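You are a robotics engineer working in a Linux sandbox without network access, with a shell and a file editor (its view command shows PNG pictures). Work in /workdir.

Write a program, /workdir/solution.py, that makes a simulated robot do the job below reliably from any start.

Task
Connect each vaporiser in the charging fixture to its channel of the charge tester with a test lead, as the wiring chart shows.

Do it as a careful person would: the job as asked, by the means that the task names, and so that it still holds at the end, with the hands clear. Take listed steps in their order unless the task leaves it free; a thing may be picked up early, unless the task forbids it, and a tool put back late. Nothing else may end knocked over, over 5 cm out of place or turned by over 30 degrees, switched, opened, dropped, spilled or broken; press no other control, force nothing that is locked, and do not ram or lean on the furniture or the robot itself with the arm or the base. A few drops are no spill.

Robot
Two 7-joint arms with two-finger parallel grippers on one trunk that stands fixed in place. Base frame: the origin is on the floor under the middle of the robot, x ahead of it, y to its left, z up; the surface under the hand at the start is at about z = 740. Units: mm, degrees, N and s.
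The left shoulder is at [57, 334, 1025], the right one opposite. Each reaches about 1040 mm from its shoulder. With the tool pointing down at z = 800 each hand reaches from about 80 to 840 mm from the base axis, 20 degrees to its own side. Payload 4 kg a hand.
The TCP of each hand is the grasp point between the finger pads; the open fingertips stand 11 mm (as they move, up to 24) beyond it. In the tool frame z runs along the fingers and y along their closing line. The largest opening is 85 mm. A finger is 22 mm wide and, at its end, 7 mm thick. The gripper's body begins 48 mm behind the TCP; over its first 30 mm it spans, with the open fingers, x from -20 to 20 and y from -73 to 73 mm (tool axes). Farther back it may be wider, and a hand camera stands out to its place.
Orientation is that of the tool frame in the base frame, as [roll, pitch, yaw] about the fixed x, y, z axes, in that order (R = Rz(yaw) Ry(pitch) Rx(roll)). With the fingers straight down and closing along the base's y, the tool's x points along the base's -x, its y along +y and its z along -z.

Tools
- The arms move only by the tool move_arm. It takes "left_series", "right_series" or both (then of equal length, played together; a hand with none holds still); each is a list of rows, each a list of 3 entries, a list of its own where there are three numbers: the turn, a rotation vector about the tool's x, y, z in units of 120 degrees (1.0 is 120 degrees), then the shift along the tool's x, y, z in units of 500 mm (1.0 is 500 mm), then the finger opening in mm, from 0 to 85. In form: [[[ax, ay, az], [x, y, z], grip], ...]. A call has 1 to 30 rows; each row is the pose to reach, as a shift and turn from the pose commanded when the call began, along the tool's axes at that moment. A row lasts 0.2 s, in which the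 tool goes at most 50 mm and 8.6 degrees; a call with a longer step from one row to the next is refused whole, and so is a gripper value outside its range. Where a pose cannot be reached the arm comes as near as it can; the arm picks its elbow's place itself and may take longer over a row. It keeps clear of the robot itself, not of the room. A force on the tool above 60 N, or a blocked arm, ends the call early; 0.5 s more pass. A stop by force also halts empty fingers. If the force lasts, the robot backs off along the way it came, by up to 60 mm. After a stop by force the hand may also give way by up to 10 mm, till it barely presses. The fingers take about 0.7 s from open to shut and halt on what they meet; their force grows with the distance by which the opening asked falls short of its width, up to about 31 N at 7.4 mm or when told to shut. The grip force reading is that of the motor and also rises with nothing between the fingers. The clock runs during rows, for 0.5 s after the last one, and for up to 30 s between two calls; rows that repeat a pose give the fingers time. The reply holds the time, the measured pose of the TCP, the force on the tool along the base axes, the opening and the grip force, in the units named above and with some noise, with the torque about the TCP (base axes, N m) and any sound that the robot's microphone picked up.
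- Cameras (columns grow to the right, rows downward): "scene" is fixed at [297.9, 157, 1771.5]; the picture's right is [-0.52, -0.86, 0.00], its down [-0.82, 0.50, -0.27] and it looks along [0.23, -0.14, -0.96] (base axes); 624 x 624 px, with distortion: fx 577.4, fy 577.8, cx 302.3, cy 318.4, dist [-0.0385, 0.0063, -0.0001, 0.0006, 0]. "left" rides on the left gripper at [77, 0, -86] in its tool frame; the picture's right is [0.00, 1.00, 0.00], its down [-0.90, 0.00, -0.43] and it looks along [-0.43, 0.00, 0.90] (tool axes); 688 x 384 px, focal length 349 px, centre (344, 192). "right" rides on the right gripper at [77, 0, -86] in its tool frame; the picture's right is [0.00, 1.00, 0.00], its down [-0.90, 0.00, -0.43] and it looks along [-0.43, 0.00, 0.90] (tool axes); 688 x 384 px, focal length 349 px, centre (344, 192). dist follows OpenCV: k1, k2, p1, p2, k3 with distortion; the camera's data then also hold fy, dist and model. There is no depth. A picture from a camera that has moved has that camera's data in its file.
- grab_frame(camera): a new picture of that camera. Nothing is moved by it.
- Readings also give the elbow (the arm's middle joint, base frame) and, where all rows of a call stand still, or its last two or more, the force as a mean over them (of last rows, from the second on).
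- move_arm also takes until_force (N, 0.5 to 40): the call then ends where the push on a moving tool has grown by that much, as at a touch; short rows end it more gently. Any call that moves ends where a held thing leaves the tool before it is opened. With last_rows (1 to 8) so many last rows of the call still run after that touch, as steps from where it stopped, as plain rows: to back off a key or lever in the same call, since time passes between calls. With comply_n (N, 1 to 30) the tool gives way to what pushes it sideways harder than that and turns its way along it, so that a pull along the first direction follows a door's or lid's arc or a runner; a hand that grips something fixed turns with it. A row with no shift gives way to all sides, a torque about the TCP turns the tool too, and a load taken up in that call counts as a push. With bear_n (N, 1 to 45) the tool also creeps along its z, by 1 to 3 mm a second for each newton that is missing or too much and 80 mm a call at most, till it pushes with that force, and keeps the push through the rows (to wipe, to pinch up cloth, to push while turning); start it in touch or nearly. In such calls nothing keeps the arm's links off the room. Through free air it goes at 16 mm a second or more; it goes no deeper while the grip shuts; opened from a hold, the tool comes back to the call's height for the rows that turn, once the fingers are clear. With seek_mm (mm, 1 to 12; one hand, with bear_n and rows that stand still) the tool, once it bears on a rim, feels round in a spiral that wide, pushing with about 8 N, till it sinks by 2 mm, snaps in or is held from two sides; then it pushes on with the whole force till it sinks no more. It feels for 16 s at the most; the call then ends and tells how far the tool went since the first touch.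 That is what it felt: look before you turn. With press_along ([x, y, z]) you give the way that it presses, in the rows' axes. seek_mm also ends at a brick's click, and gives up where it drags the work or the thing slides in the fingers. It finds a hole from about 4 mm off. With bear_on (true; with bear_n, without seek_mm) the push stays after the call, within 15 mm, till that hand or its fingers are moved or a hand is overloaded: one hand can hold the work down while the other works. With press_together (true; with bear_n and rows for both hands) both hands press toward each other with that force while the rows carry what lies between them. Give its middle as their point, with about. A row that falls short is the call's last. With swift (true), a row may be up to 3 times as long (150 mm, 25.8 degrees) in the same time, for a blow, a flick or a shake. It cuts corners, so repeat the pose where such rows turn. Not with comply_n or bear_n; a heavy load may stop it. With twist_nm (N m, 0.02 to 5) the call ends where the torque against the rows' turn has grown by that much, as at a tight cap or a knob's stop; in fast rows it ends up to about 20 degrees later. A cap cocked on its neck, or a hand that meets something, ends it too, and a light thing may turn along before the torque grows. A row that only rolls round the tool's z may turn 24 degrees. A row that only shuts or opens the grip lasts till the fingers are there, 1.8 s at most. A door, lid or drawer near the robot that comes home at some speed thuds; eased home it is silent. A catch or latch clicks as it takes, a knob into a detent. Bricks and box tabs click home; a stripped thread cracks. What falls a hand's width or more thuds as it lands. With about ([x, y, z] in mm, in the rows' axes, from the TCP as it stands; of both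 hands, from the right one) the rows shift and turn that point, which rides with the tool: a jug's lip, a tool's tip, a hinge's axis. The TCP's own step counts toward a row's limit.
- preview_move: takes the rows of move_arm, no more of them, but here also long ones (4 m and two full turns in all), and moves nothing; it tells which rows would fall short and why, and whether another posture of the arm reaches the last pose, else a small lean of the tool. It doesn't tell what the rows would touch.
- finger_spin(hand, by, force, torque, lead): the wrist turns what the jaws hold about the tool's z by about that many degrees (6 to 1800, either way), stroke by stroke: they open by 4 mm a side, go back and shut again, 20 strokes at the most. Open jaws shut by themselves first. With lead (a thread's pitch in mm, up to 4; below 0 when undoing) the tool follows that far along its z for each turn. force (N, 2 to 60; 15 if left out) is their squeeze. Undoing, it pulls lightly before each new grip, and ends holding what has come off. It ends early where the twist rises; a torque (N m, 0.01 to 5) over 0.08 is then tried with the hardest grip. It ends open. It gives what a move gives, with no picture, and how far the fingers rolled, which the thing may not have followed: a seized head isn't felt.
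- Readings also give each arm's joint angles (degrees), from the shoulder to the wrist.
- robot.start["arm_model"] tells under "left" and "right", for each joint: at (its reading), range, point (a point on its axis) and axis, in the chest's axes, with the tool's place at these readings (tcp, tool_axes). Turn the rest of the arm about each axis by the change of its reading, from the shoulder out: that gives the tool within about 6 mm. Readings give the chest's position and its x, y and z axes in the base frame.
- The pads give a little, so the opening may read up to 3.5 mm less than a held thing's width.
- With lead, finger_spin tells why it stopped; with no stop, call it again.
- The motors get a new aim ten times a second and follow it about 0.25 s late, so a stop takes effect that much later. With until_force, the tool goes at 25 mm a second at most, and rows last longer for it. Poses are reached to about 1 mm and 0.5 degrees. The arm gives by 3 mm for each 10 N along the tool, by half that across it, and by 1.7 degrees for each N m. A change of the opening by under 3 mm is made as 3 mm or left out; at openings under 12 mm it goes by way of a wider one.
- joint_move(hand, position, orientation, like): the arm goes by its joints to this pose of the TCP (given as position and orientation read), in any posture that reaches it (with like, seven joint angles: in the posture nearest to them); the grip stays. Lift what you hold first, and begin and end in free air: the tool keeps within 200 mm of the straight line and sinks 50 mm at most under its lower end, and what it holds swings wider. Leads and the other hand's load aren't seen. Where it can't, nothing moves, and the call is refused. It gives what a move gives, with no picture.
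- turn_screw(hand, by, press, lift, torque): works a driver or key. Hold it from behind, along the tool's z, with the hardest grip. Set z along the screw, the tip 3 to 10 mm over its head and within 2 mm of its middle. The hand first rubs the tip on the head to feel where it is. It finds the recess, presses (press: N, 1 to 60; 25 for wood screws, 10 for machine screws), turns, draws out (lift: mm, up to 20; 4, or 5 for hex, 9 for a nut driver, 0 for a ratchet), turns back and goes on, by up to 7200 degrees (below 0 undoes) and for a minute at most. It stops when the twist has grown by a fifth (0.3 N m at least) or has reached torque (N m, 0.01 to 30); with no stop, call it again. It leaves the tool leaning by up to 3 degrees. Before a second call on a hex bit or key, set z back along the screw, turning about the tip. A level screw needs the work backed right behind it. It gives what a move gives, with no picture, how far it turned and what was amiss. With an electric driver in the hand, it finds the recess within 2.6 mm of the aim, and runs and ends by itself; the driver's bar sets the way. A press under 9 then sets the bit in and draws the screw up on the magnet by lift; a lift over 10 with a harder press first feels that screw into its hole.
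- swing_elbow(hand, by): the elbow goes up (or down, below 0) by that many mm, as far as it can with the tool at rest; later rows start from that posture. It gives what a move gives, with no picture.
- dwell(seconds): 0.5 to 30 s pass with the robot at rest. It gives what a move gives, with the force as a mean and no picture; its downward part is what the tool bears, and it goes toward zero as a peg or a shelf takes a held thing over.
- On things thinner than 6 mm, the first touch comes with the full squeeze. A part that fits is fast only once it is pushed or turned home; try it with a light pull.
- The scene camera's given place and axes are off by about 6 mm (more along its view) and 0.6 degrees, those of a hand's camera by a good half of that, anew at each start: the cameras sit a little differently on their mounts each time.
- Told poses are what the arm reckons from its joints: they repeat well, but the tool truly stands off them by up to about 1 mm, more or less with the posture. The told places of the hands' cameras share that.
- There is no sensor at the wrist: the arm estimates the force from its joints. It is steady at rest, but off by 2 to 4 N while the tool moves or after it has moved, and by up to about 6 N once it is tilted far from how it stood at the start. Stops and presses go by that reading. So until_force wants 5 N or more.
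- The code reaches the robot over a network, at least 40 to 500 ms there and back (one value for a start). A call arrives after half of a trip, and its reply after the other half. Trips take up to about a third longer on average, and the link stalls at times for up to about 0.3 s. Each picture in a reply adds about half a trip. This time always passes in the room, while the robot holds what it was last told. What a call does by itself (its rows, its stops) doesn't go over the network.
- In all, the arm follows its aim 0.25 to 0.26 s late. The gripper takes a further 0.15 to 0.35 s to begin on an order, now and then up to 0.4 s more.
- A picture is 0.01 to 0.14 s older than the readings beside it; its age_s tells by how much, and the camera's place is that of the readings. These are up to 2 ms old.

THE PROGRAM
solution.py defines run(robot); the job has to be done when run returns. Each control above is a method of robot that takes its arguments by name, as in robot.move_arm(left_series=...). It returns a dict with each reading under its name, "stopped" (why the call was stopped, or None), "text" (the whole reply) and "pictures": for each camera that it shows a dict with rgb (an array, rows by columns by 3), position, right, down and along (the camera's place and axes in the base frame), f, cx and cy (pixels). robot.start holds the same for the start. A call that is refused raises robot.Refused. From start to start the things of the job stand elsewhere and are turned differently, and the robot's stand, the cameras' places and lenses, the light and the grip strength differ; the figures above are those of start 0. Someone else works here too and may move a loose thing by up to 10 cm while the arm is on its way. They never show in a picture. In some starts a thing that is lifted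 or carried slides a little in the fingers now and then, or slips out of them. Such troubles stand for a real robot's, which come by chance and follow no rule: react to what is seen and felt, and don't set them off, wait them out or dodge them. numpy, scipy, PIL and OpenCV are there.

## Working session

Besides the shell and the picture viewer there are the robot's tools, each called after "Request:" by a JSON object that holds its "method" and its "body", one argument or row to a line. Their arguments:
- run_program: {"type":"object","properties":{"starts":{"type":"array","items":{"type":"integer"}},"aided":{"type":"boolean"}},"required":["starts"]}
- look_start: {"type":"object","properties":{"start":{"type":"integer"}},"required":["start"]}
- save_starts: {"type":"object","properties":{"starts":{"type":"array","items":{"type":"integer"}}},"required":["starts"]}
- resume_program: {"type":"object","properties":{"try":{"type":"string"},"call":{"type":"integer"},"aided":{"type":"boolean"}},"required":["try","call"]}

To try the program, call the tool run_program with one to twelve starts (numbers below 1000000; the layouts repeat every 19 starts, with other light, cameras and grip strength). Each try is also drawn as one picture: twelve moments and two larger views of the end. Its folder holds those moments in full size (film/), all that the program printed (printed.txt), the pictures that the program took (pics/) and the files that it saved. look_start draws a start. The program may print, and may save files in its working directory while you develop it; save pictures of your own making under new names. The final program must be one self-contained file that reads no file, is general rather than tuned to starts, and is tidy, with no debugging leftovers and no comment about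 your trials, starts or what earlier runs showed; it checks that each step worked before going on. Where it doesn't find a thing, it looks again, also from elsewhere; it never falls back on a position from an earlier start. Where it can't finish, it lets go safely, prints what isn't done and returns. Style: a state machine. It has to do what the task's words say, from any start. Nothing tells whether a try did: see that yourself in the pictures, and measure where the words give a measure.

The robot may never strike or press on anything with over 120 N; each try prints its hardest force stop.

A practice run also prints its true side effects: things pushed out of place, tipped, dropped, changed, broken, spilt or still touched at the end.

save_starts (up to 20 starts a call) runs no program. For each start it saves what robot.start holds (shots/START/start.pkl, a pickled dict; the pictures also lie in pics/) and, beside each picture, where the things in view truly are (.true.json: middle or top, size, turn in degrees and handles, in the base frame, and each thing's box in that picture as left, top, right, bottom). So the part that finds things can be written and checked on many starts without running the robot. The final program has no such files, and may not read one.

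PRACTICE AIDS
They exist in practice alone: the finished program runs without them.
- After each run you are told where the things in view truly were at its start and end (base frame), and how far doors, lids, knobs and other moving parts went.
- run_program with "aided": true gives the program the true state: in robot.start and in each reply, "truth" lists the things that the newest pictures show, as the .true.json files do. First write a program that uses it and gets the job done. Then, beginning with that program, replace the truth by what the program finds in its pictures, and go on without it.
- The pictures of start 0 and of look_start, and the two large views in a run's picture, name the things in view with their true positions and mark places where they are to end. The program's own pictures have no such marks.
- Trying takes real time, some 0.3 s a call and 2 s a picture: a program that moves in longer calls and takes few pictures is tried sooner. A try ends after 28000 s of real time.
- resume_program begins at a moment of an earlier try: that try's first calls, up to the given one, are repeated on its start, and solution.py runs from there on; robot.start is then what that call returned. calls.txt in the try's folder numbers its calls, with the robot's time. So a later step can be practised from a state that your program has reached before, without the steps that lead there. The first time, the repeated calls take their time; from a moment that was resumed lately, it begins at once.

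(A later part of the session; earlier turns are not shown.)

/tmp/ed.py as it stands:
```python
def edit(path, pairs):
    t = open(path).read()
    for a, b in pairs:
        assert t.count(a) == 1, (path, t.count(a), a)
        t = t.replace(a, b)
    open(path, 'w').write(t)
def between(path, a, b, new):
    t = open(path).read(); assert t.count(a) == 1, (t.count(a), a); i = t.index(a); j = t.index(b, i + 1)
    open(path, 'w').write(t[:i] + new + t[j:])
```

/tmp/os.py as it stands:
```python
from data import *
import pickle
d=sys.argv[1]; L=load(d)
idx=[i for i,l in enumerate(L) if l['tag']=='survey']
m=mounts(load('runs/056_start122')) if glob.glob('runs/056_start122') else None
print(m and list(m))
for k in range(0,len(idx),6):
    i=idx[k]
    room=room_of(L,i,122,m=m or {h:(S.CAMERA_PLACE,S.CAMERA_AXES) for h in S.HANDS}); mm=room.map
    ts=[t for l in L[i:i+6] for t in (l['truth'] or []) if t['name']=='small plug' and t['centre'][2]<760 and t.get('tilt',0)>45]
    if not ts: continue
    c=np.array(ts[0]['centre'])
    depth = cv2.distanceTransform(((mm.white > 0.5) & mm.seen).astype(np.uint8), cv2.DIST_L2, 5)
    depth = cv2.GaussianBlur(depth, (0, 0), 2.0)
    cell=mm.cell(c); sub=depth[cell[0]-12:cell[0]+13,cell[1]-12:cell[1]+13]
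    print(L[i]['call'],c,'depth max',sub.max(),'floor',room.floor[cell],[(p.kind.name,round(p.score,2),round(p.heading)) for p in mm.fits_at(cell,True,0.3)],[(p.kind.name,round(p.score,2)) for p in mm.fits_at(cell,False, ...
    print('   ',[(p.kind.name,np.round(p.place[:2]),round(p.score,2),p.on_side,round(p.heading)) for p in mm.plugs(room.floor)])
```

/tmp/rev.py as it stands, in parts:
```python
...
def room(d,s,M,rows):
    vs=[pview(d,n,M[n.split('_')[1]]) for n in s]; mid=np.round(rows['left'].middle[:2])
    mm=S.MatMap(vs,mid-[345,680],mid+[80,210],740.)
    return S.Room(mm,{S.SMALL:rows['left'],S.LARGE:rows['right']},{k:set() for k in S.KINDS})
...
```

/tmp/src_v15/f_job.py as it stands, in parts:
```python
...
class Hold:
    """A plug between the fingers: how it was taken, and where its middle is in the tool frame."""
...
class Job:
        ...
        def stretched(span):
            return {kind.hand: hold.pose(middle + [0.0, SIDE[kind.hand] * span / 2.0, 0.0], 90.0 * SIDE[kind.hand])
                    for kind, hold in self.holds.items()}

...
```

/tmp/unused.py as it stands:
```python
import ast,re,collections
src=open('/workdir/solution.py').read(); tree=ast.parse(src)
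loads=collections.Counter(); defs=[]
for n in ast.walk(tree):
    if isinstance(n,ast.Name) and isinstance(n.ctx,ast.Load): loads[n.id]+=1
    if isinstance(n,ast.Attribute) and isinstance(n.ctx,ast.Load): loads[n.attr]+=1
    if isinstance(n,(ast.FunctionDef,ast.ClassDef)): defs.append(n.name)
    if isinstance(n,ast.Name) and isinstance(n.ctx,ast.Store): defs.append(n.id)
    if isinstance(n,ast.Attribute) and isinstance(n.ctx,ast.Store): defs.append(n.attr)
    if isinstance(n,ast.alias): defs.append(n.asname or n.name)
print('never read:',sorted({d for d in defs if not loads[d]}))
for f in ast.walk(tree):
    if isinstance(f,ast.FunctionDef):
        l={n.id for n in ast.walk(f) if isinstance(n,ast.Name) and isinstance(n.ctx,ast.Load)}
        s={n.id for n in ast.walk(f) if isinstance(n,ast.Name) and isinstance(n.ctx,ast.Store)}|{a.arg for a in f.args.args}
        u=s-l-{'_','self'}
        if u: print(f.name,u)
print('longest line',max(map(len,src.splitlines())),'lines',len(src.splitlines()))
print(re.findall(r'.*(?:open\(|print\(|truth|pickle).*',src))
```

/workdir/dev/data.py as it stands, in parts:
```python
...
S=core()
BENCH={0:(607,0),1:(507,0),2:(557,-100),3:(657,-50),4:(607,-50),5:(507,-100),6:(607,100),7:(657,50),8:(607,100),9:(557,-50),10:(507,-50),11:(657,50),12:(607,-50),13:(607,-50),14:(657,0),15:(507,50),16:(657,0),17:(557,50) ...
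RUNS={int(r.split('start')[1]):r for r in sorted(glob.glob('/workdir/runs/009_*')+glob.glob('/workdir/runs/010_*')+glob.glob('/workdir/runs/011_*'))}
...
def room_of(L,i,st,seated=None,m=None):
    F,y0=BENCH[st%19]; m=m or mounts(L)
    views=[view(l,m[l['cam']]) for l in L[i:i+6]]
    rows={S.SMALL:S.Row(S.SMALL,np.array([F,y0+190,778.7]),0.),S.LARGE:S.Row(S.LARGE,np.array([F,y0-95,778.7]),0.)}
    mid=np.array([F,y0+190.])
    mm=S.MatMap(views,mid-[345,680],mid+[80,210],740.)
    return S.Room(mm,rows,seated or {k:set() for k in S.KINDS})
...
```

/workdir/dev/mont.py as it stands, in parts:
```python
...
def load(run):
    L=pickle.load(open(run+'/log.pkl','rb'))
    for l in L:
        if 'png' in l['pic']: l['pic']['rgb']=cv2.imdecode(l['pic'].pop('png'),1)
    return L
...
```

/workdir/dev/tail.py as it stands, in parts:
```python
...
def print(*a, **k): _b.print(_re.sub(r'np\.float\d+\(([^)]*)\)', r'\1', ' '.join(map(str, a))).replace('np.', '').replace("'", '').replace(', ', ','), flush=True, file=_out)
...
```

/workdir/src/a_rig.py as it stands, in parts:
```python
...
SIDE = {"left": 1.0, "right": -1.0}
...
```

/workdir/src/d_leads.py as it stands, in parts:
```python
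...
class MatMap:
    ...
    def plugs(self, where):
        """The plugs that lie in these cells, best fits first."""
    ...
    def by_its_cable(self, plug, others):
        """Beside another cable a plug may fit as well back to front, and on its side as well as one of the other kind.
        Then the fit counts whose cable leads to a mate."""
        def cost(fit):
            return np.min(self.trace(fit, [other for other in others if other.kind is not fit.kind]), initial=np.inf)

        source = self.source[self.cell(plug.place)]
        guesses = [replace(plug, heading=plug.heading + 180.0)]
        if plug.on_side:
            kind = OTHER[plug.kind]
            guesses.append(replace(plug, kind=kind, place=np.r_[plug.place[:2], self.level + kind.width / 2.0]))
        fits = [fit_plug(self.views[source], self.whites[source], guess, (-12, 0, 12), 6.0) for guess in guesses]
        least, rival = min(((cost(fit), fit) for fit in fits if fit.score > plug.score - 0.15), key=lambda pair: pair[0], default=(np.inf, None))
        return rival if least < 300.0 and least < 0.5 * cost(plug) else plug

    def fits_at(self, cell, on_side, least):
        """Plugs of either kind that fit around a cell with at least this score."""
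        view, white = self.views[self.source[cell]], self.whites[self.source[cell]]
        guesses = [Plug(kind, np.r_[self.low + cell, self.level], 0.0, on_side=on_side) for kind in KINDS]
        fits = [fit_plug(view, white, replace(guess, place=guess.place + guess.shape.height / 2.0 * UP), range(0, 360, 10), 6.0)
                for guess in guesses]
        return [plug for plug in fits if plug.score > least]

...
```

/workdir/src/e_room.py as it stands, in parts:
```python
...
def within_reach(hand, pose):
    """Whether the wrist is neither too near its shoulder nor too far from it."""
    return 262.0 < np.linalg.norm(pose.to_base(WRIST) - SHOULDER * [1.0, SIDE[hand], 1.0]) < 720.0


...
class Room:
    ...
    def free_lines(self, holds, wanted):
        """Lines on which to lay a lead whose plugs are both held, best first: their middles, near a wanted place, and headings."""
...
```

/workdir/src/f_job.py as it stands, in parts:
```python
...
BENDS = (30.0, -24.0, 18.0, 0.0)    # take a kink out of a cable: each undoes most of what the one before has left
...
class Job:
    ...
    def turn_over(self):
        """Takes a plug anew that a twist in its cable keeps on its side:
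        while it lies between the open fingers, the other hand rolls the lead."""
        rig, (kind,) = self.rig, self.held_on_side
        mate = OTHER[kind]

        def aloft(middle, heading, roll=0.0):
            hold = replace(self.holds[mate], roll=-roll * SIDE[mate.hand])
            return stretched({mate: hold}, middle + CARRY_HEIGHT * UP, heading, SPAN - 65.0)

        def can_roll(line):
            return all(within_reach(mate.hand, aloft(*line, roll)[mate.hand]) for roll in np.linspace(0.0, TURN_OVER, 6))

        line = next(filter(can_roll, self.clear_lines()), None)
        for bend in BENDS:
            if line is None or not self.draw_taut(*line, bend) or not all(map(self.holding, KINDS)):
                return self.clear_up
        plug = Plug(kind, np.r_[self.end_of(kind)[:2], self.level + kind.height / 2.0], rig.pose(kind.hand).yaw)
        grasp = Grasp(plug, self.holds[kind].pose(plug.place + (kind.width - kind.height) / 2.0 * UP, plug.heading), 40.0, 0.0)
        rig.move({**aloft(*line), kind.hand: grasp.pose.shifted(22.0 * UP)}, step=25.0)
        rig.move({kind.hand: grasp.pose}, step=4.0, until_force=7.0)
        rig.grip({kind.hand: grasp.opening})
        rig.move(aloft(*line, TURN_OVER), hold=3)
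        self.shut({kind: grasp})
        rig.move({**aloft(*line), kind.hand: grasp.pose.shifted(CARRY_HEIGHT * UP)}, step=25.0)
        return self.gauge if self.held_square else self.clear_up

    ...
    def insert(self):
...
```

```bash
cd /workdir && cat > /tmp/e65.py <<'F'
import sys; sys.path.insert(0,'/tmp')
from ed import *
edit('src/f_job.py', [
('''        for bend in BENDS:
            if line is None or not self.draw_taut''', '''        if line is None:
            return self.clear_up
        for bend in BENDS:
            if not self.draw_taut''')])
between('src/d_leads.py', '        least, rival = min(', '\n    def fits_at', '''        costs = {fit: cost(fit) for fit in fits if fit.score > plug.score - 0.15}
        rivals = [fit for fit in costs if costs[fit] < 300.0 and costs[fit] < 0.5 * cost(plug)]
        return min(rivals, key=costs.get, default=plug)
''')
F
python3 /tmp/e65.py && ./build final && python3 /tmp/unused.py; cat > /tmp/cov.py <<'F'
from data import *
from dataclasses import replace
for st,r in sorted(RUNS.items()):
    L=load(r); idx=[i for i,l in enumerate(L) if l['tag']=='survey']
    if len(idx)<6: continue
    try: room=room_of(L,idx[0],st)
    except Exception as e: print(st,'skip',e); continue
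    F,y0=BENCH[st%19]; plugs=room.map.plugs(room.floor)
    holds={k:S.Hold(next(p for p in plugs if p.kind is k),np.array([-2.,0,21.]),0.,0.) for k in S.KINDS}
    out=[]
    for mate in S.KINDS:
        def aloft(middle,heading,roll): return S.stretched({mate:replace(holds[mate],roll=-roll*S.SIDE[mate.hand])},middle+105*S.UP,heading,S.SPAN-65)
        ok=lambda line: all(S.within_reach(mate.hand,aloft(*line,roll)[mate.hand]) for roll in np.linspace(0,85,6))
        line=next(filter(ok,room.free_lines(holds,np.array([F-130,y0+22.5,778]))),None)
        out.append(line and (line[0][:2].tolist(),line[1]))
    print(st,(F,y0),out)
F
./py /tmp/cov.py; ./py /tmp/os.py runs/058_start122 | cut -c1-330
```

```text
never read: ['_', '__init__', '__post_init__', 'run']
longest line 137 lines 1724
['            print(f"Not done: {self.trouble}. Vaporisers not connected: {\', \'.join(names) or \'none\'}.")']
0 skip 'left'
1 skip 'left'
2 skip 'left'
3 skip 'left'
4 skip 'left'
5 skip 'left'
6 skip 'left'
7 skip 'left'
8 skip 'left'
9 skip 'left'
10 skip 'left'
11 skip 'left'
12 skip 'left'
13 skip 'left'
14 skip 'left'
15 skip 'left'
16 skip 'left'
17 skip 'left'
18 skip 'left'
['left', 'right']
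20 [476. 353. 746.] depth max 4.080753 floor True [('small', np.float64(0.82), 76), ('large', np.float64(0.75), 78)] [('small', np.float64(0.64)), ('large', np.float64(0.52))]
    [('small', array([399., 332.]), np.float64(0.99), False, 92), ('large', array([ 407., -126.]), np.float64(0.95), False, 271), ('large', array([ 476., -101.]), np.float64(0.92), False, 290), ('small', array([476., 352.]), np.float64(0.82), True, 76)]
60 [471. 350. 746.] depth max 3.807128 floor True [('small', np.float64(0.85), 90), ('large', np.float64(0.86), 90)] [('small', np.float64(0.63)), ('large', np.float64(0.45))]
    [('small', array([398., 332.]), np.float64(1.0), False, 92), ('large', array([ 408., -126.]), np.float64(0.94), False, 271), ('large', array([ 476., -108.]), np.float64(0.93), False, 273), ('small', array([470., 351.]), np.float64(0.84), True, 90), ('small', array([475.,  44.]), np.float64(0.64), False, 287)]
90 [399. 332. 744.] depth max 6.4378004 floor True [('small', np.float64(0.78), 90), ('large', np.float64(0.78), 92)] [('small', np.float64(0.99)), ('large', np.float64(0.67))]
    [('small', array([398., 332.]), np.float64(0.99), False, 92), ('large', array([ 408., -126.]), np.float64(0.96), False, 270), ('large', array([ 316., -103.]), np.float64(0.94), False, 230), ('small', array([453., 290.]), np.float64(0.87), True, 62), ('large', array([615., 284.]), np.float64(0.71), False, -2)]
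```

```bash
cd /workdir && sed -i 's/room=room_of(L,idx\[0\],st)/room=room_of(L,idx[0],st,m={h:(S.CAMERA_PLACE,S.CAMERA_AXES) for h in S.HANDS})/' /tmp/cov.py && ./py /tmp/cov.py
```

```text
0 (607, 0) [([507.0, -52.5], 100.0), ([432.0, 82.5], 80.0)]
1 (507, 0) [([377.0, -52.5], 110.0), ([332.0, 82.5], 80.0)]
2 (557, -100) [([427.0, -92.5], 100.0), None]
3 (657, -50) [([542.0, -57.5], 80.0), ([497.0, 2.5], 70.0)]
4 (607, -50) [([492.0, -87.5], 90.0), ([402.0, 32.5], 70.0)]
5 (507, -100) [([392.0, -122.5], 90.0), None]
6 (607, 100) [([477.0, 212.5], 70.0), ([477.0, 122.5], 80.0)]
7 (657, 50) [([512.0, 12.5], 110.0), ([542.0, 72.5], 100.0)]
8 (607, 100) [([477.0, 212.5], 70.0), ([447.0, 122.5], 70.0)]
9 (557, -50) [([457.0, -87.5], 100.0), ([367.0, 32.5], 70.0)]
10 (507, -50) [([302.0, -117.5], 100.0), ([347.0, 47.5], 70.0)]
11 (657, 50) [([512.0, -17.5], 110.0), ([527.0, 72.5], 90.0)]
12 (607, -50) [([402.0, -42.5], 110.0), ([447.0, 17.5], 70.0)]
13 (607, -50) [([432.0, -27.5], 110.0), ([432.0, 17.5], 70.0)]
14 (657, 0) [([557.0, -37.5], 100.0), ([527.0, 67.5], 80.0)]
15 (507, 50) [([422.0, -17.5], 110.0), ([347.0, 117.5], 80.0)]
16 (657, 0) [([512.0, -37.5], 100.0), ([512.0, 37.5], 80.0)]Traceback (most recent call last):
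  File "/tmp/cov.py", line 9, in <module>
    holds={k:S.Hold(next(p for p in plugs if p.kind is k),np.array([-2.,0,21.]),0.,0.) for k in S.KINDS}
                    ~~~~^^^^^^^^^^^^^^^^^^^^^^^^^^^^^^^^^
StopIteration
```

```bash
cd /workdir && ./build final && cp solution.py dev/final_v5.py && rm -rf src_bak11 && cp -r src src_bak11
```

```text
(no output)
```

Request:
{"method": "run_program", "body": {
  "starts": [123,124,125,126,127,128,129,130,131,141]
}}

```text
start 123: the program ran to its end; ended at 305 s after 250 calls; force stops 0; side effects: none; picture: runs/065_start123/film.png
truly, at the start (base frame, mm): test lead middle [358.0, -81.0, 743.0]; small plug middle [318.0, 144.0, 744.0], turned 11.0 degrees; large plug middle [401.0, -307.0, 744.0], turned -170.0 degrees; test lead middle [344.0, -13.0, 742.0]; small plug middle [343.0, 214.0, 744.0], turned -1.0 degrees; large plug middle [338.0, -242.0, 744.0], turned -180.0 degrees; test lead middle [387.0, -9.0, 742.0]; small plug middle [382.0, 220.0, 744.0], turned 1.0 degrees; large plug middle [409.0, -239.0, 744.0], turned -168.0 degrees; test lead middle [450.0, -97.0, 742.0]; small plug middle [430.0, 131.0, 744.0], turned 5.0 degrees; large plug middle [470.0, -327.0, 744.0], turned -175.0 degrees; test lead middle [479.0, -11.0, 742.0]; small plug middle [481.0, 218.0, 744.0], turned -1.0 degrees; large plug middle [475.0, -242.0, 744.0], turned 179.0 degrees; pink vaporiser middle [542.0, -415.0, 795.0], turned -96.0 degrees
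truly, at the end (base frame, mm): test lead middle [460.0, -19.0, 761.0]; small plug middle [544.0, 140.0, 780.0], turned -90.0 degrees; large plug middle [544.0, -187.0, 780.0], turned -90.0 degrees; test lead middle [462.0, 71.0, 766.0]; small plug middle [544.0, 236.0, 780.0], turned -90.0 degrees; large plug middle [544.0, -103.0, 780.0], turned -90.0 degrees; test lead middle [441.0, 64.0, 756.0]; small plug middle [544.0, 188.0, 780.0], turned -90.0 degrees; large plug middle [544.0, -61.0, 780.0], turned -90.0 degrees; test lead middle [458.0, -66.0, 760.0]; small plug middle [544.0, 92.0, 780.0], turned -90.0 degrees; large plug middle [544.0, -229.0, 780.0], turned -90.0 degrees; test lead middle [435.0, -46.0, 754.0]; small plug middle [544.0, 44.0, 780.0], turned -90.0 degrees; large plug middle [544.0, -145.0, 780.0], turned -90.0 degrees; pink vaporiser middle [542.0, -415.0, 795.0], turned -96.0 degrees

start 124: the program ran to its end; ended at 534 s after 381 calls; force stops 0; side effects: none; picture: runs/065_start124/film.png
truly, at the start (base frame, mm): test lead middle [325.0, -92.0, 743.0]; small plug middle [368.0, 130.0, 744.0], turned -8.0 degrees; large plug middle [260.0, -306.0, 744.0], turned 179.0 degrees; test lead middle [304.0, -74.0, 743.0]; small plug middle [291.0, 153.0, 744.0], turned 3.0 degrees; large plug middle [314.0, -304.0, 744.0], turned 180.0 degrees; test lead middle [341.0, 10.0, 743.0]; small plug middle [326.0, 237.0, 744.0], turned 1.0 degrees; large plug middle [332.0, -220.0, 744.0], turned 172.0 degrees; test lead middle [431.0, -65.0, 742.0]; small plug middle [461.0, 161.0, 744.0], turned -8.0 degrees; large plug middle [403.0, -294.0, 744.0], turned 176.0 degrees; test lead middle [404.0, 11.0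, 743.0]; small plug middle [387.0, 239.0, 744.0], turned 4.0 degrees; large plug middle [421.0, -219.0, 744.0], turned -177.0 degrees; pink vaporiser middle [492.0, -415.0, 795.0], turned -96.0 degrees
truly, at the end (base frame, mm): test lead middle [414.0, -14.0, 760.0]; small plug middle [494.0, 140.0, 780.0], turned -90.0 degrees; large plug middle [494.0, -186.0, 780.0], turned -91.0 degrees; test lead middle [417.0, 59.0, 761.0]; small plug middle [494.0, 236.0, 780.0], turned 90.0 degrees; large plug middle [494.0, -103.0, 780.0], turned 90.0 degrees; test lead middle [402.0, 37.0, 760.0]; small plug middle [494.0, 188.0, 780.0], turned 90.0 degrees; large plug middle [494.0, -61.0, 780.0], turned 90.0 degrees; test lead middle [387.0, -60.0, 754.0]; small plug middle [494.0, 45.0, 780.0], turned -92.0 degrees; large plug middle [494.0, -145.0, 780.0], turned -90.0 degrees; test lead middle [409.0, -64.0, 755.0]; small plug middle [494.0, 92.0, 780.0], turned -90.0 degrees; large plug middle [494.0, -229.0, 780.0], turned -90.0 degrees; pink vaporiser middle [492.0, -415.0, 795.0], turned -96.0 degrees

start 125: the program ran to its end; ended at 299 s after 250 calls; force stops 0; side effects: none; picture: runs/065_start125/film.png
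truly, at the start (base frame, mm): test lead middle [357.0, 46.0, 742.0]; small plug middle [354.0, 275.0, 744.0], turned 1.0 degrees; large plug middle [360.0, -184.0, 744.0], turned -179.0 degrees; test lead middle [555.0, 19.0, 742.0]; small plug middle [561.0, 248.0, 744.0], turned -1.0 degrees; large plug middle [550.0, -212.0, 744.0], turned 179.0 degrees; test lead middle [497.0, -23.0, 742.0]; small plug middle [499.0, 206.0, 744.0], turned 0.0 degrees; large plug middle [497.0, -254.0, 744.0], turned 180.0 degrees; test lead middle [471.0, 63.0, 742.0]; small plug middle [477.0, 291.0, 744.0], turned -1.0 degrees; large plug middle [466.0, -168.0, 744.0], turned 179.0 degrees; test lead middle [622.0, 25.0, 742.0]; small plug middle [600.0, 252.0, 744.0], turned 5.0 degrees; large plug middle [642.0, -205.0, 744.0], turned -175.0 degrees; pink vaporiser middle [642.0, -315.0, 795.0], turned -96.0 degrees
truly, at the end (base frame, mm): test lead middle [562.0, 172.0, 764.0]; small plug middle [644.0, 336.0, 780.0], turned -90.0 degrees; large plug middle [644.0, -3.0, 780.0], turned -90.0 degrees; test lead middle [559.0, 35.0, 758.0]; small plug middle [644.0, 192.0, 780.0], turned -90.0 degrees; large plug middle [644.0, -129.0, 780.0], turned -90.0 degrees; test lead middle [560.0, 82.0, 759.0]; small plug middle [644.0, 240.0, 780.0], turned -90.0 degrees; large plug middle [644.0, -87.0, 780.0], turned -90.0 degrees; test lead middle [539.0, 163.0, 756.0]; small plug middle [644.0, 288.0, 780.0], turned -90.0 degrees; large plug middle [644.0, 40.0, 779.0], turned -90.0 degrees; test lead middle [533.0, 49.0, 753.0]; small plug middle [644.0, 144.0, 780.0], turned -90.0 degrees; large plug middle [644.0, -45.0, 780.0], turned -90.0 degrees; pink vaporiser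 middle [642.0, -315.0, 795.0], turned -96.0 degrees

start 126: the program ran to its end; ended at 350 s after 287 calls; force stops 0; side effects: none; picture: runs/065_start126/film.png
truly, at the start (base frame, mm): test lead middle [400.0, -73.0, 742.0]; small plug middle [378.0, 154.0, 744.0], turned 5.0 degrees; large plug middle [422.0, -303.0, 744.0], turned -175.0 degrees; test lead middle [520.0, -120.0, 742.0]; small plug middle [519.0, 109.0, 744.0], turned 1.0 degrees; large plug middle [524.0, -350.0, 744.0], turned -179.0 degrees; test lead middle [413.0, 14.0, 742.0]; small plug middle [381.0, 241.0, 744.0], turned 10.0 degrees; large plug middle [445.0, -215.0, 744.0], turned -172.0 degrees; test lead middle [484.0, -26.0, 742.0]; small plug middle [479.0, 203.0, 744.0], turned 1.0 degrees; large plug middle [489.0, -257.0, 744.0], turned -179.0 degrees; test lead middle [573.0, -48.0, 742.0]; small plug middle [583.0, 181.0, 744.0], turned -3.0 degrees; large plug middle [562.0, -278.0, 744.0], turned 177.0 degrees; pink vaporiser middle [592.0, -415.0, 795.0], turned -96.0 degrees
truly, at the end (base frame, mm): test lead middle [513.0, 71.0, 766.0]; small plug middle [594.0, 236.0, 780.0], turned -90.0 degrees; large plug middle [594.0, -103.0, 780.0], turned -90.0 degrees; test lead middle [508.0, -64.0, 757.0]; small plug middle [594.0, 92.0, 780.0], turned -90.0 degrees; large plug middle [594.0, -229.0, 780.0], turned -90.0 degrees; test lead middle [491.0, 66.0, 756.0]; small plug middle [594.0, 188.0, 780.0], turned -90.0 degrees; large plug middle [594.0, -61.0, 780.0], turned -90.0 degrees; test lead middle [509.0, -20.0, 759.0]; small plug middle [594.0, 140.0, 780.0], turned -90.0 degrees; large plug middle [594.0, -187.0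, 780.0], turned -90.0 degrees; test lead middle [483.0, -48.0, 753.0]; small plug middle [594.0, 44.0, 780.0], turned -90.0 degrees; large plug middle [594.0, -145.0, 780.0], turned -90.0 degrees; pink vaporiser middle [592.0, -415.0, 795.0], turned -96.0 degrees

start 127: the program ran to its end; ended at 358 s after 263 calls; force stops 0; side effects: none; picture: runs/065_start127/film.png
truly, at the start (base frame, mm): test lead middle [443.0, -71.0, 742.0]; small plug middle [469.0, 156.0, 744.0], turned -6.0 degrees; large plug middle [418.0, -300.0, 744.0], turned 174.0 degrees; test lead middle [395.0, 24.0, 742.0]; small plug middle [408.0, 253.0, 744.0], turned -3.0 degrees; large plug middle [381.0, -206.0, 744.0], turned 175.0 degrees; test lead middle [414.0, -129.0, 742.0]; small plug middle [449.0, 97.0, 744.0], turned -9.0 degrees; large plug middle [377.0, -357.0, 744.0], turned 171.0 degrees; test lead middle [499.0, -71.0, 742.0]; small plug middle [519.0, 156.0, 744.0], turned -5.0 degrees; large plug middle [479.0, -302.0, 744.0], turned 175.0 degrees; test lead middle [554.0, -60.0, 742.0]; small plug middle [572.0, 168.0, 744.0], turned -5.0 degrees; large plug middle [534.0, -290.0, 744.0], turned 175.0 degrees; pink vaporiser middle [592.0, -415.0, 795.0], turned -96.0 degrees
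truly, at the end (base frame, mm): test lead middle [510.0, -19.0, 761.0]; small plug middle [594.0, 140.0, 780.0], turned -90.0 degrees; large plug middle [594.0, -187.0, 780.0], turned -90.0 degrees; test lead middle [512.0, 71.0, 766.0]; small plug middle [594.0, 236.0, 780.0], turned -90.0 degrees; large plug middle [594.0, -103.0, 780.0], turned -90.0 degrees; test lead middle [491.0, 67.0, 756.0]; small plug middle [594.0, 188.0, 780.0], turned -90.0 degrees; large plug middle [594.0, -61.0, 780.0], turned -90.0 degrees; test lead middle [508.0, -66.0, 759.0]; small plug middle [594.0, 92.0, 780.0], turned -89.0 degrees; large plug middle [594.0, -229.0, 780.0], turned -90.0 degrees; test lead middle [484.0, -48.0, 754.0]; small plug middle [594.0, 44.0, 780.0], turned -90.0 degrees; large plug middle [594.0, -145.0, 780.0], turned -90.0 degrees; pink vaporiser middle [592.0, -415.0, 795.0], turned -96.0 degrees

start 128: the program ran to its end; ended at 389 s after 284 calls; force stops 0; side effects: none; picture: runs/065_start128/film.png
truly, at the start (base frame, mm): test lead middle [432.0, -42.0, 743.0]; small plug middle [389.0, 181.0, 744.0], turned 11.0 degrees; large plug middle [472.0, -268.0, 744.0], turned -170.0 degrees; test lead middle [424.0, 46.0, 742.0]; small plug middle [461.0, 271.0, 744.0], turned -9.0 degrees; large plug middle [387.0, -181.0, 744.0], turned 171.0 degrees; test lead middle [585.0, -13.0, 742.0]; small plug middle [613.0, 214.0, 744.0], turned -7.0 degrees; large plug middle [559.0, -243.0, 744.0], turned 173.0 degrees; test lead middle [534.0, 39.0, 742.0]; small plug middle [551.0, 267.0, 744.0], turned -4.0 degrees; large plug middle [517.0, -192.0, 744.0], turned 176.0 degrees; test lead middle [626.0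, 66.0, 742.0]; small plug middle [629.0, 294.0, 744.0], turned -1.0 degrees; large plug middle [621.0, -165.0, 744.0], turned 179.0 degrees; pink vaporiser middle [642.0, -365.0, 795.0], turned -96.0 degrees
truly, at the end (base frame, mm): test lead middle [540.0, 119.0, 757.0]; small plug middle [644.0, 238.0, 780.0], turned -90.0 degrees; large plug middle [644.0, -11.0, 780.0], turned -90.0 degrees; test lead middle [562.0, 120.0, 766.0]; small plug middle [644.0, 286.0, 780.0], turned -90.0 degrees; large plug middle [644.0, -53.0, 780.0], turned -90.0 degrees; test lead middle [533.0, 6.0, 753.0]; small plug middle [644.0, 94.0, 780.0], turned -90.0 degrees; large plug middle [644.0, -94.0, 780.0], turned -90.0 degrees; test lead middle [560.0, 28.0, 760.0]; small plug middle [644.0, 190.0, 780.0], turned -90.0 degrees; large plug middle [644.0, -137.0, 780.0], turned -90.0 degrees; test lead middle [560.0, -19.0, 756.0]; small plug middle [644.0, 142.0, 780.0], turned -90.0 degrees; large plug middle [644.0, -179.0, 780.0], turned -90.0 degrees; pink vaporiser middle [642.0, -365.0, 795.0], turned -96.0 degrees

start 129: the program ran to its end; ended at 300 s after 240 calls; force stops 0; side effects: none; picture: runs/065_start129/film.png
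truly, at the start (base frame, mm): test lead middle [225.0, 51.0, 742.0]; small plug middle [232.0, 280.0, 744.0], turned -2.0 degrees; large plug middle [218.0, -180.0, 744.0], turned 178.0 degrees; test lead middle [281.0, 91.0, 742.0]; small plug middle [286.0, 320.0, 744.0], turned -1.0 degrees; large plug middle [278.0, -139.0, 744.0], turned 179.0 degrees; test lead middle [341.0, 16.0, 742.0]; small plug middle [346.0, 245.0, 744.0], turned -1.0 degrees; large plug middle [338.0, -215.0, 744.0], turned 179.0 degrees; test lead middle [369.0, 115.0, 742.0]; small plug middle [354.0, 343.0, 744.0], turned 4.0 degrees; large plug middle [385.0, -116.0, 744.0], turned -176.0 degrees; test lead middle [447.0, 22.0, 742.0]; small plug middle [466.0, 250.0, 744.0], turned -5.0 degrees; large plug middle [427.0, -208.0, 744.0], turned 175.0 degrees; folded work shirt middle [516.0, 608.0, 769.0], turned -89.0 degrees
truly, at the end (base frame, mm): test lead middle [412.0, 171.0, 766.0]; small plug middle [494.0, 336.0, 780.0], turned -89.0 degrees; large plug middle [494.0, -3.0, 780.0], turned -90.0 degrees; test lead middle [391.0, 168.0, 757.0]; small plug middle [494.0, 288.0, 780.0], turned -90.0 degrees; large plug middle [494.0, 39.0, 780.0], turned -90.0 degrees; test lead middle [410.0, 81.0, 761.0]; small plug middle [494.0, 240.0, 780.0], turned -90.0 degrees; large plug middle [494.0, -87.0, 780.0], turned -90.0 degrees; test lead middle [408.0, 35.0, 760.0]; small plug middle [494.0, 192.0, 780.0], turned -90.0 degrees; large plug middle [494.0, -129.0, 780.0], turned -90.0 degrees; test lead middle [383.0, 46.0, 754.0]; small plug middle [494.0, 144.0, 780.0], turned -90.0 degrees; large plug middle [494.0, -45.0, 780.0], turned -90.0 degrees; pink vaporiser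 middle [492.0, -315.0, 795.0], turned -96.0 degrees

start 130: the program ran to its end; ended at 310 s after 244 calls; force stops 0; side effects: none; picture: runs/065_start130/film.png
truly, at the start (base frame, mm): test lead middle [403.0, -9.0, 742.0]; small plug middle [433.0, 218.0, 744.0], turned -8.0 degrees; large plug middle [372.0, -238.0, 744.0], turned 173.0 degrees; test lead middle [393.0, 14.0, 743.0]; small plug middle [390.0, 238.0, 744.0], turned -9.0 degrees; large plug middle [393.0, -214.0, 744.0], turned 168.0 degrees; test lead middle [454.0, -77.0, 743.0]; small plug middle [514.0, 143.0, 744.0], turned -16.0 degrees; large plug middle [404.0, -303.0, 744.0], turned 166.0 degrees; test lead middle [567.0, -16.0, 742.0]; small plug middle [541.0, 212.0, 744.0], turned 6.0 degrees; large plug middle [592.0, -245.0, 744.0], turned -174.0 degrees; test lead middle [497.0, -51.0, 742.0]; small plug middle [476.0, 177.0, 744.0], turned 4.0 degrees; large plug middle [516.0, -281.0, 744.0], turned -175.0 degrees; pink vaporiser middle [642.0, -365.0, 795.0], turned -96.0 degrees
truly, at the end (base frame, mm): test lead middle [563.0, 120.0, 766.0]; small plug middle [644.0, 286.0, 780.0], turned -90.0 degrees; large plug middle [644.0, -53.0, 780.0], turned -90.0 degrees; test lead middle [541.0, 119.0, 756.0]; small plug middle [644.0, 238.0, 780.0], turned -90.0 degrees; large plug middle [644.0, -11.0, 780.0], turned -90.0 degrees; test lead middle [561.0, 23.0, 757.0]; small plug middle [644.0, 190.0, 780.0], turned -90.0 degrees; large plug middle [644.0, -137.0, 780.0], turned -90.0 degrees; test lead middle [535.0, -4.0, 753.0]; small plug middle [644.0, 94.0, 780.0], turned -90.0 degrees; large plug middle [644.0, -95.0, 780.0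], turned -90.0 degrees; test lead middle [558.0, -14.0, 758.0]; small plug middle [644.0, 142.0, 780.0], turned -90.0 degrees; large plug middle [644.0, -178.0, 780.0], turned -90.0 degrees; pink vaporiser middle [642.0, -365.0, 795.0], turned -96.0 degrees

start 131: the program ran to its end; ended at 300 s after 240 calls; force stops 0; side effects: none; picture: runs/065_start131/film.png
truly, at the start (base frame, mm): test lead middle [299.0, 30.0, 742.0]; small plug middle [296.0, 259.0, 744.0], turned 1.0 degrees; large plug middle [302.0, -201.0, 744.0], turned -179.0 degrees; test lead middle [366.0, 112.0, 742.0]; small plug middle [367.0, 341.0, 744.0], turned 0.0 degrees; large plug middle [366.0, -119.0, 744.0], turned 180.0 degrees; test lead middle [407.0, 12.0, 742.0]; small plug middle [397.0, 241.0, 744.0], turned 3.0 degrees; large plug middle [418.0, -219.0, 744.0], turned -177.0 degrees; test lead middle [504.0, -26.0, 743.0]; small plug middle [457.0, 194.0, 744.0], turned 6.0 degrees; large plug middle [541.0, -251.0, 744.0], turned -170.0 degrees; test lead middle [481.0, 132.0, 742.0]; small plug middle [471.0, 359.0, 744.0], turned 3.0 degrees; large plug middle [494.0, -98.0, 744.0], turned -171.0 degrees; pink vaporiser middle [542.0, -315.0, 795.0], turned -96.0 degrees
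truly, at the end (base frame, mm): test lead middle [463.0, 171.0, 765.0]; small plug middle [544.0, 336.0, 780.0], turned -89.0 degrees; large plug middle [544.0, -3.0, 780.0], turned -90.0 degrees; test lead middle [441.0, 168.0, 756.0]; small plug middle [544.0, 288.0, 780.0], turned -90.0 degrees; large plug middle [544.0, 39.0, 780.0], turned -90.0 degrees; test lead middle [460.0, 80.0, 760.0]; small plug middle [544.0, 240.0, 780.0], turned -89.0 degrees; large plug middle [544.0, -87.0, 780.0], turned -90.0 degrees; test lead middle [433.0, 48.0, 754.0]; small plug middle [544.0, 144.0, 780.0], turned -90.0 degrees; large plug middle [544.0, -45.0, 780.0], turned -90.0 degrees; test lead middle [458.0, 33.0, 758.0]; small plug middle [544.0, 192.0, 780.0], turned -90.0 degrees; large plug middle [544.0, -129.0, 780.0], turned -90.0 degrees; pink vaporiser middle [542.0, -315.0, 795.0], turned -96.0 degrees

start 141: the program ran to its end; ended at 413 s after 292 calls; force stops 0; side effects: none; picture: runs/065_start141/film.png
truly, at the start (base frame, mm): test lead middle [451.0, 70.0, 742.0]; small plug middle [459.0, 296.0, 746.0], turned -7.0 degrees; large plug middle [448.0, -159.0, 744.0], turned 179.0 degrees; test lead middle [403.0, 103.0, 742.0]; small plug middle [399.0, 332.0, 744.0], turned 1.0 degrees; large plug middle [408.0, -128.0, 744.0], turned -179.0 degrees; test lead middle [533.0, 66.0, 742.0]; small plug middle [562.0, 293.0, 744.0], turned -7.0 degrees; large plug middle [506.0, -163.0, 744.0], turned 173.0 degrees; test lead middle [463.0, 141.0, 743.0]; small plug middle [468.0, 368.0, 744.0], turned -1.0 degrees; large plug middle [464.0, -89.0, 745.0], turned -177.0 degrees; test lead middle [567.0, 166.0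, 742.0]; small plug middle [577.0, 395.0, 744.0], turned -3.0 degrees; large plug middle [554.0, -64.0, 744.0], turned 177.0 degrees; pink vaporiser middle [592.0, -265.0, 795.0], turned -96.0 degrees
truly, at the end (base frame, mm): test lead middle [490.0, 217.0, 756.0]; small plug middle [594.0, 338.0, 780.0], turned -90.0 degrees; large plug middle [594.0, 89.0, 780.0], turned -90.0 degrees; test lead middle [512.0, 221.0, 763.0]; small plug middle [594.0, 386.0, 780.0], turned -90.0 degrees; large plug middle [594.0, 47.0, 780.0], turned -90.0 degrees; test lead middle [485.0, 114.0, 754.0]; small plug middle [594.0, 194.0, 780.0], turned -90.0 degrees; large plug middle [594.0, 5.0, 780.0], turned -90.0 degrees; test lead middle [510.0, 128.0, 761.0]; small plug middle [594.0, 290.0, 780.0], turned -90.0 degrees; large plug middle [594.0, -37.0, 780.0], turned -90.0 degrees; test lead middle [508.0, 83.0, 757.0]; small plug middle [594.0, 242.0, 780.0], turned -90.0 degrees; large plug middle [594.0, -79.0, 780.0], turned -90.0 degrees; pink vaporiser middle [592.0, -265.0, 795.0], turned -96.0 degrees
```

```bash
cd /workdir; for d in runs/065_*; do echo "$d: $(cat $d/printed.txt | head -3)"; done; cat /tmp/seq.py; head -5 runs/065_start124/calls.txt | cut -c1-300; ./py /tmp/seq.py runs/065_start124
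```

```text
runs/065_start123: 
runs/065_start124: 
runs/065_start125: 
runs/065_start126: 
runs/065_start127: 
runs/065_start128: 
runs/065_start129: 
runs/065_start130: 
runs/065_start131: 
runs/065_start141: 
import sys; sys.path.insert(0,'/tmp')
from g66 import *
import os
d=sys.argv[1]; st=int(d.split('start')[1]); F,y0=BENCH[st%19]
ns=sorted((os.path.basename(p)[:-4] for p in glob.glob(f'{d}/pics/*.png') if 'scene' not in p),key=lambda n:int(n.split('_')[0]))
L=[n for n in ns if 'left' in n]; R=[n for n in ns if 'right' in n]
M={'left':S.fit_mount([(pview(d,L[2]),30.),(pview(d,L[3]),85.)]),'right':S.fit_mount([(pview(d,R[1]),30.),(pview(d,R[2]),85.)])}
def kind(n):
    j=json.load(open(f'{d}/pics/{n}.json')); z=j['position'][2]; a=j['along']
    if a[2]<-0.995 and abs(z-950)<6: return 'S'
    if a[2]<-0.995 and abs(z-1019)<6: return 'I'
    if abs(a[0]-0.267)<0.03 and abs(a[1])<0.03: return 'G'
    return 'p'
seq=[(n,kind(n)) for n in ns[8:]]
txt=[];last=None;surveys=[]
for n,k in seq:
    if k!=last: txt.append(f' | {k}{n.split("_")[0]}')
    if k=='S' and (last!='S' or len(surveys[-1])==6): surveys.append([])
    if k=='S': surveys[-1].append(n)
    txt.append(n.split('_')[1][0]); last=k
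print(''.join(txt))
T=[]
for s in surveys:
    if len(s)<6 or (len(sys.argv)>2 and not int(sys.argv[2])<=int(s[0].split('_')[0])<=int(sys.argv[3])): continue
    vs=[pview(d,n,M[n.split('_')[1]]) for n in s]; mid=np.array([F,y0+190.])
    mm=S.MatMap(vs,mid-[345,680],mid+[80,210],740.)
    im=np.zeros(mm.seen.shape+(3,),np.uint8)
    for k,v in enumerate(vs):
        im[mm.source==k]=np.nan_to_num(v.sample(v.rgb,mm.points))[mm.source==k]
    im=up(im)[50:,:].copy(); cv2.putText(im,s[0][:3],(3,im.shape[0]-6),0,0.9,(255,255,0),2); T.append(im)
mont(T[:12],3 if len(T)>6 else 2,scale=0.56 if len(T)>6 else 0.75)
1 1.0 s joint_move
2 3.6 s joint_move
3 5.2 s move_arm
4 5.4 s grab_frame
5 9.4 s move_arm
 | p018rr | S025lrlrlr | p036lr | G053lrllrr | I082lr | S085lrlrlr | p096lr | G112lrr | I135lr | S138lrlrlr | p149lr | G168lrr | I189lr | S192lrlrlr | p202lr | I227lr | S230lrlrlr | p240lr | I249lr | S253lrlrlr | p262lr | I272lr | S275lrlrlr | p285lr | G303lrrrrr | I330lr | S333lrlrlr | p342lr | G358lrrr | I373lr | S376lrlrlr | p386lr | G400lrrrr | I425lr
```

View /workdir/runs/065_start124/film.png

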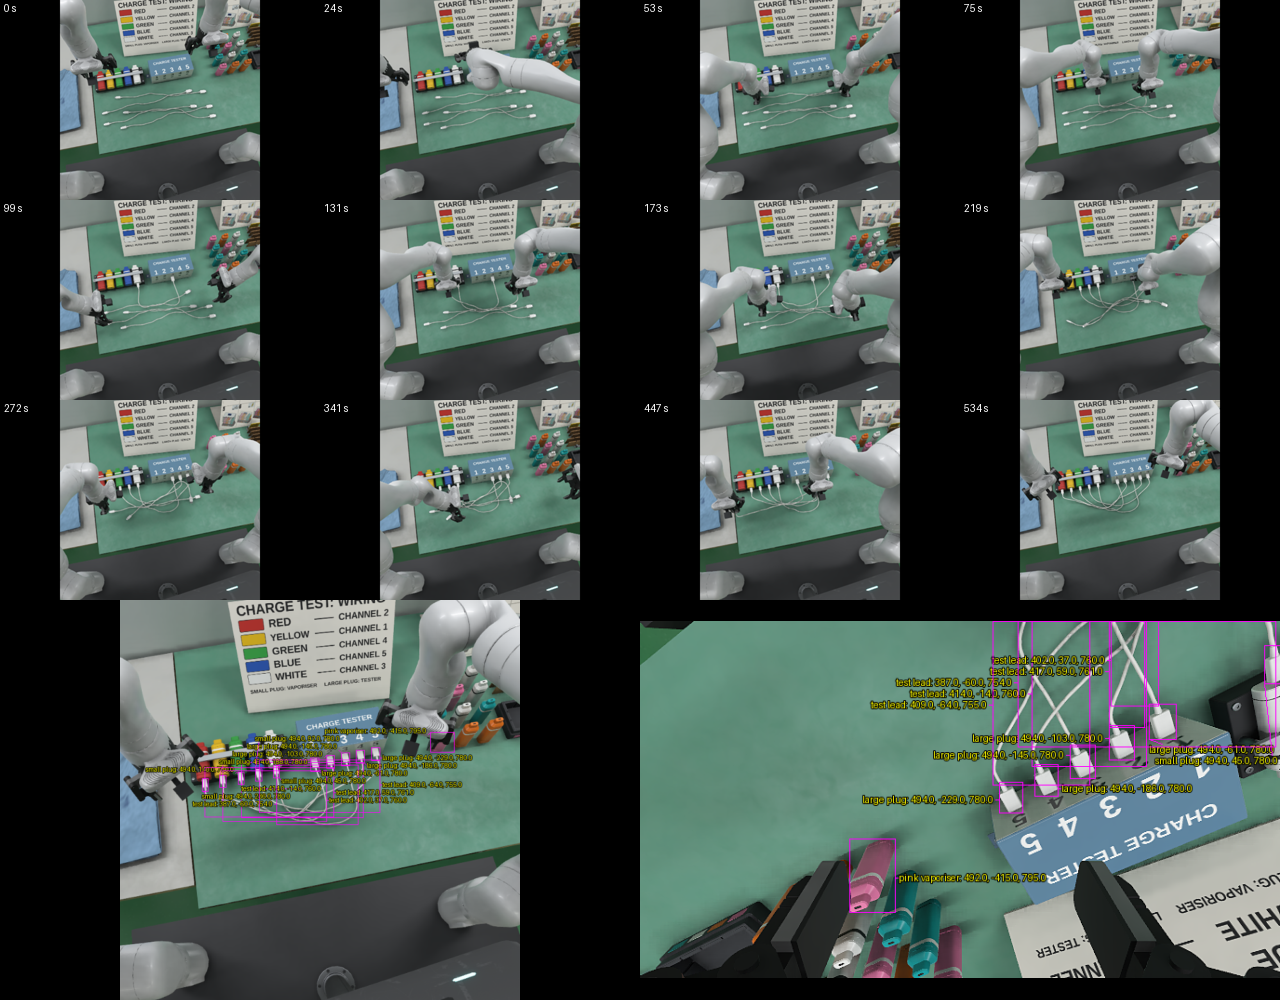

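View /workdir/v/a.png

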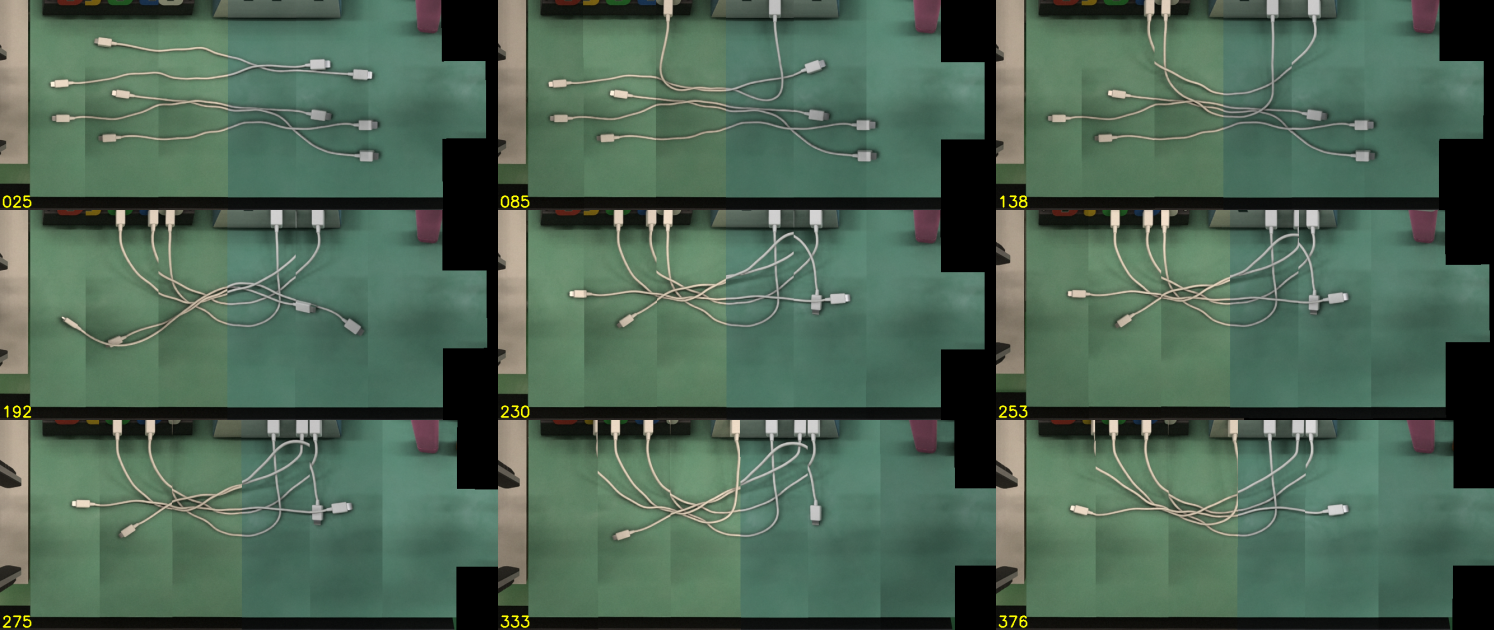

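```bash
cd /workdir && for s in 123 125 126 127 128 129 130 131 141; do echo -n "$s"; ./py /tmp/seq.py runs/065_start$s; cp v/a.png v/s$s.png; done; cat /tmp/fin.py; ./py /tmp/fin.py runs/065_*
```

```text
123 | p017rr | S023lrlrlr | p034lr | G050lrrrr | I077lr | S080lrlrlr | p091lr | G107lrr | I130lr | S134lrlrlr | p144lr | G160lrr | I181lr | S184lrlrlr | p194lr | G210lrrrrrr | I237lr | S240lrlrlr | p250lr | G265lrr | I282lr
125 | p017rr | S023lrlrlr | p034lr | G050lrrrr | I076lr | S079lrlrlr | p090lr | G106lrr | I129lr | S133lrlrlr | p143lr | G159lrr | I178lr | S181lrlrlr | p191lr | G207lrr | I228lr | S231lrlrlr | p241lr | G256lrrrrr | I283lr
126 | p018rr | S024lrlrlr | I042lr | S046lrlrlr | I067lr | S070lrlrlr | p081lr | G097lrlr | I123lr | S126lrlrlr | p136lr | G152lrrrrr | I180lr | S183lrlrlr | p193lr | G208lrr | I229lr | S232lrlrlr | p242lr | G257lrr | I278lr | S281lrlrlr | p290lr | G303lrr | I323lr
127 | p018rrr | S027lrlrlr | I048lr | S051lrlrlr | p062lr | G079lrr | I101lr | S104lrlrlr | p114lr | G129lrr | I150lr | S154lrlrlr | p164lr | G178lrr | I200lr | S203lrlrlr | p213lr | G227lrrrr | I250lr | S253lrlrlr | p262lr | G277lrr | I298lr
128 | p018rr | S024lrlrlr | I045lr | S048lrlrlr | I069lr | S072lrlrlr | p083lr | G099lrllr | I125lr | S128lrlrlr | p138lr | G154lrr | I174lr | S177lrlrlr | p187lr | G202lrr | I223lr | S226lrlrlr | p236lr | G251lrr | I272lr | S275lrlrlr | p284lr | G299lrr | I320lr
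129 | p018rr | S024lrlrlr | p035lr | G049lrr | I072lr | S075lrlrlr | p086lr | G102lrr | I122lr | S126lrlrlr | p136lr | G151lrr | I173lr | S176lrlrlr | p186lr | G199lrr | I218lr | S221lrlrlr | p231lr | G246lrrrr | I270lr
130 | p018rr | S024lrlrlr | p035lr | G052lrr | I075lr | S078lrlrlr | p088lr | G105lrr | I128lr | S131lrlrlr | p141lr | G157lrr | I177lr | S180lrlrlr | p190lr | G206lrrrr | I230lr | S233lrlrlr | p243lr | G257lrr | I277lr
131 | p018rr | S024lrlrlr | p035lr | G051lrr | I073lr | S076lrlrlr | p087lr | G103lrr | I122lr | S125lrlrlr | p135lr | G151lrr | I172lr | S175lrlrlr | p185lr | G201lrr | I222lr | S225lrlrlr | p234lr | G250lrrrr | I272lr
141 | p018rr | S024lrlrlr | I045lr | S048lrlrlr | I069lr | S073lrlrlr | p084lr | G101lrr | I123lr | S127lrlrlr | p137lr | G154lrr | I175lr | S178lrlrlr | p188lr | G204lrr | I225lr | S228lrlrlr | p238lr | G253lrrrr | I277lr | S281lrlrlr | p290lr | G304lrrrr | I329lr
import sys; sys.path.insert(0,'/tmp')
from g66 import *
import os
out=[]
for d in sys.argv[1:]:
    st=int(d.split('start')[1]); F,y0=BENCH[st%19]; tiles=[]
    for kind,y in ((S.SMALL,y0+190),(S.LARGE,y0-95)):
        ns=sorted((os.path.basename(p)[:-4] for p in glob.glob(f'{d}/pics/*_{kind.hand}.png')),key=lambda n:int(n.split('_')[0]))
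        c=ns[2:4] if kind is S.SMALL else ns[1:3]
        m=S.fit_mount([(pview(d,c[0]),30.),(pview(d,c[1]),85.)])
        v=pview(d,ns[-1],m); row=S.Row(kind,np.array([F,y,778.7]),0.)
        for i in range(5):
            p=row.socket(i)-kind.length/2*S.unit(0); p[2]=780
            a,b=np.mgrid[20:-22:-1/3,16:-16:-1/3]
            tiles.append(np.nan_to_num(v.sample(v.rgb,p+a[...,None]*S.unit(0)+b[...,None]*S.unit(90))).astype(np.uint8).copy())
    im=np.hstack(tiles); cv2.putText(im,str(st),(2,im.shape[0]-4),0,0.5,(255,255,0),1); out.append(im)
mont(out,1)
```

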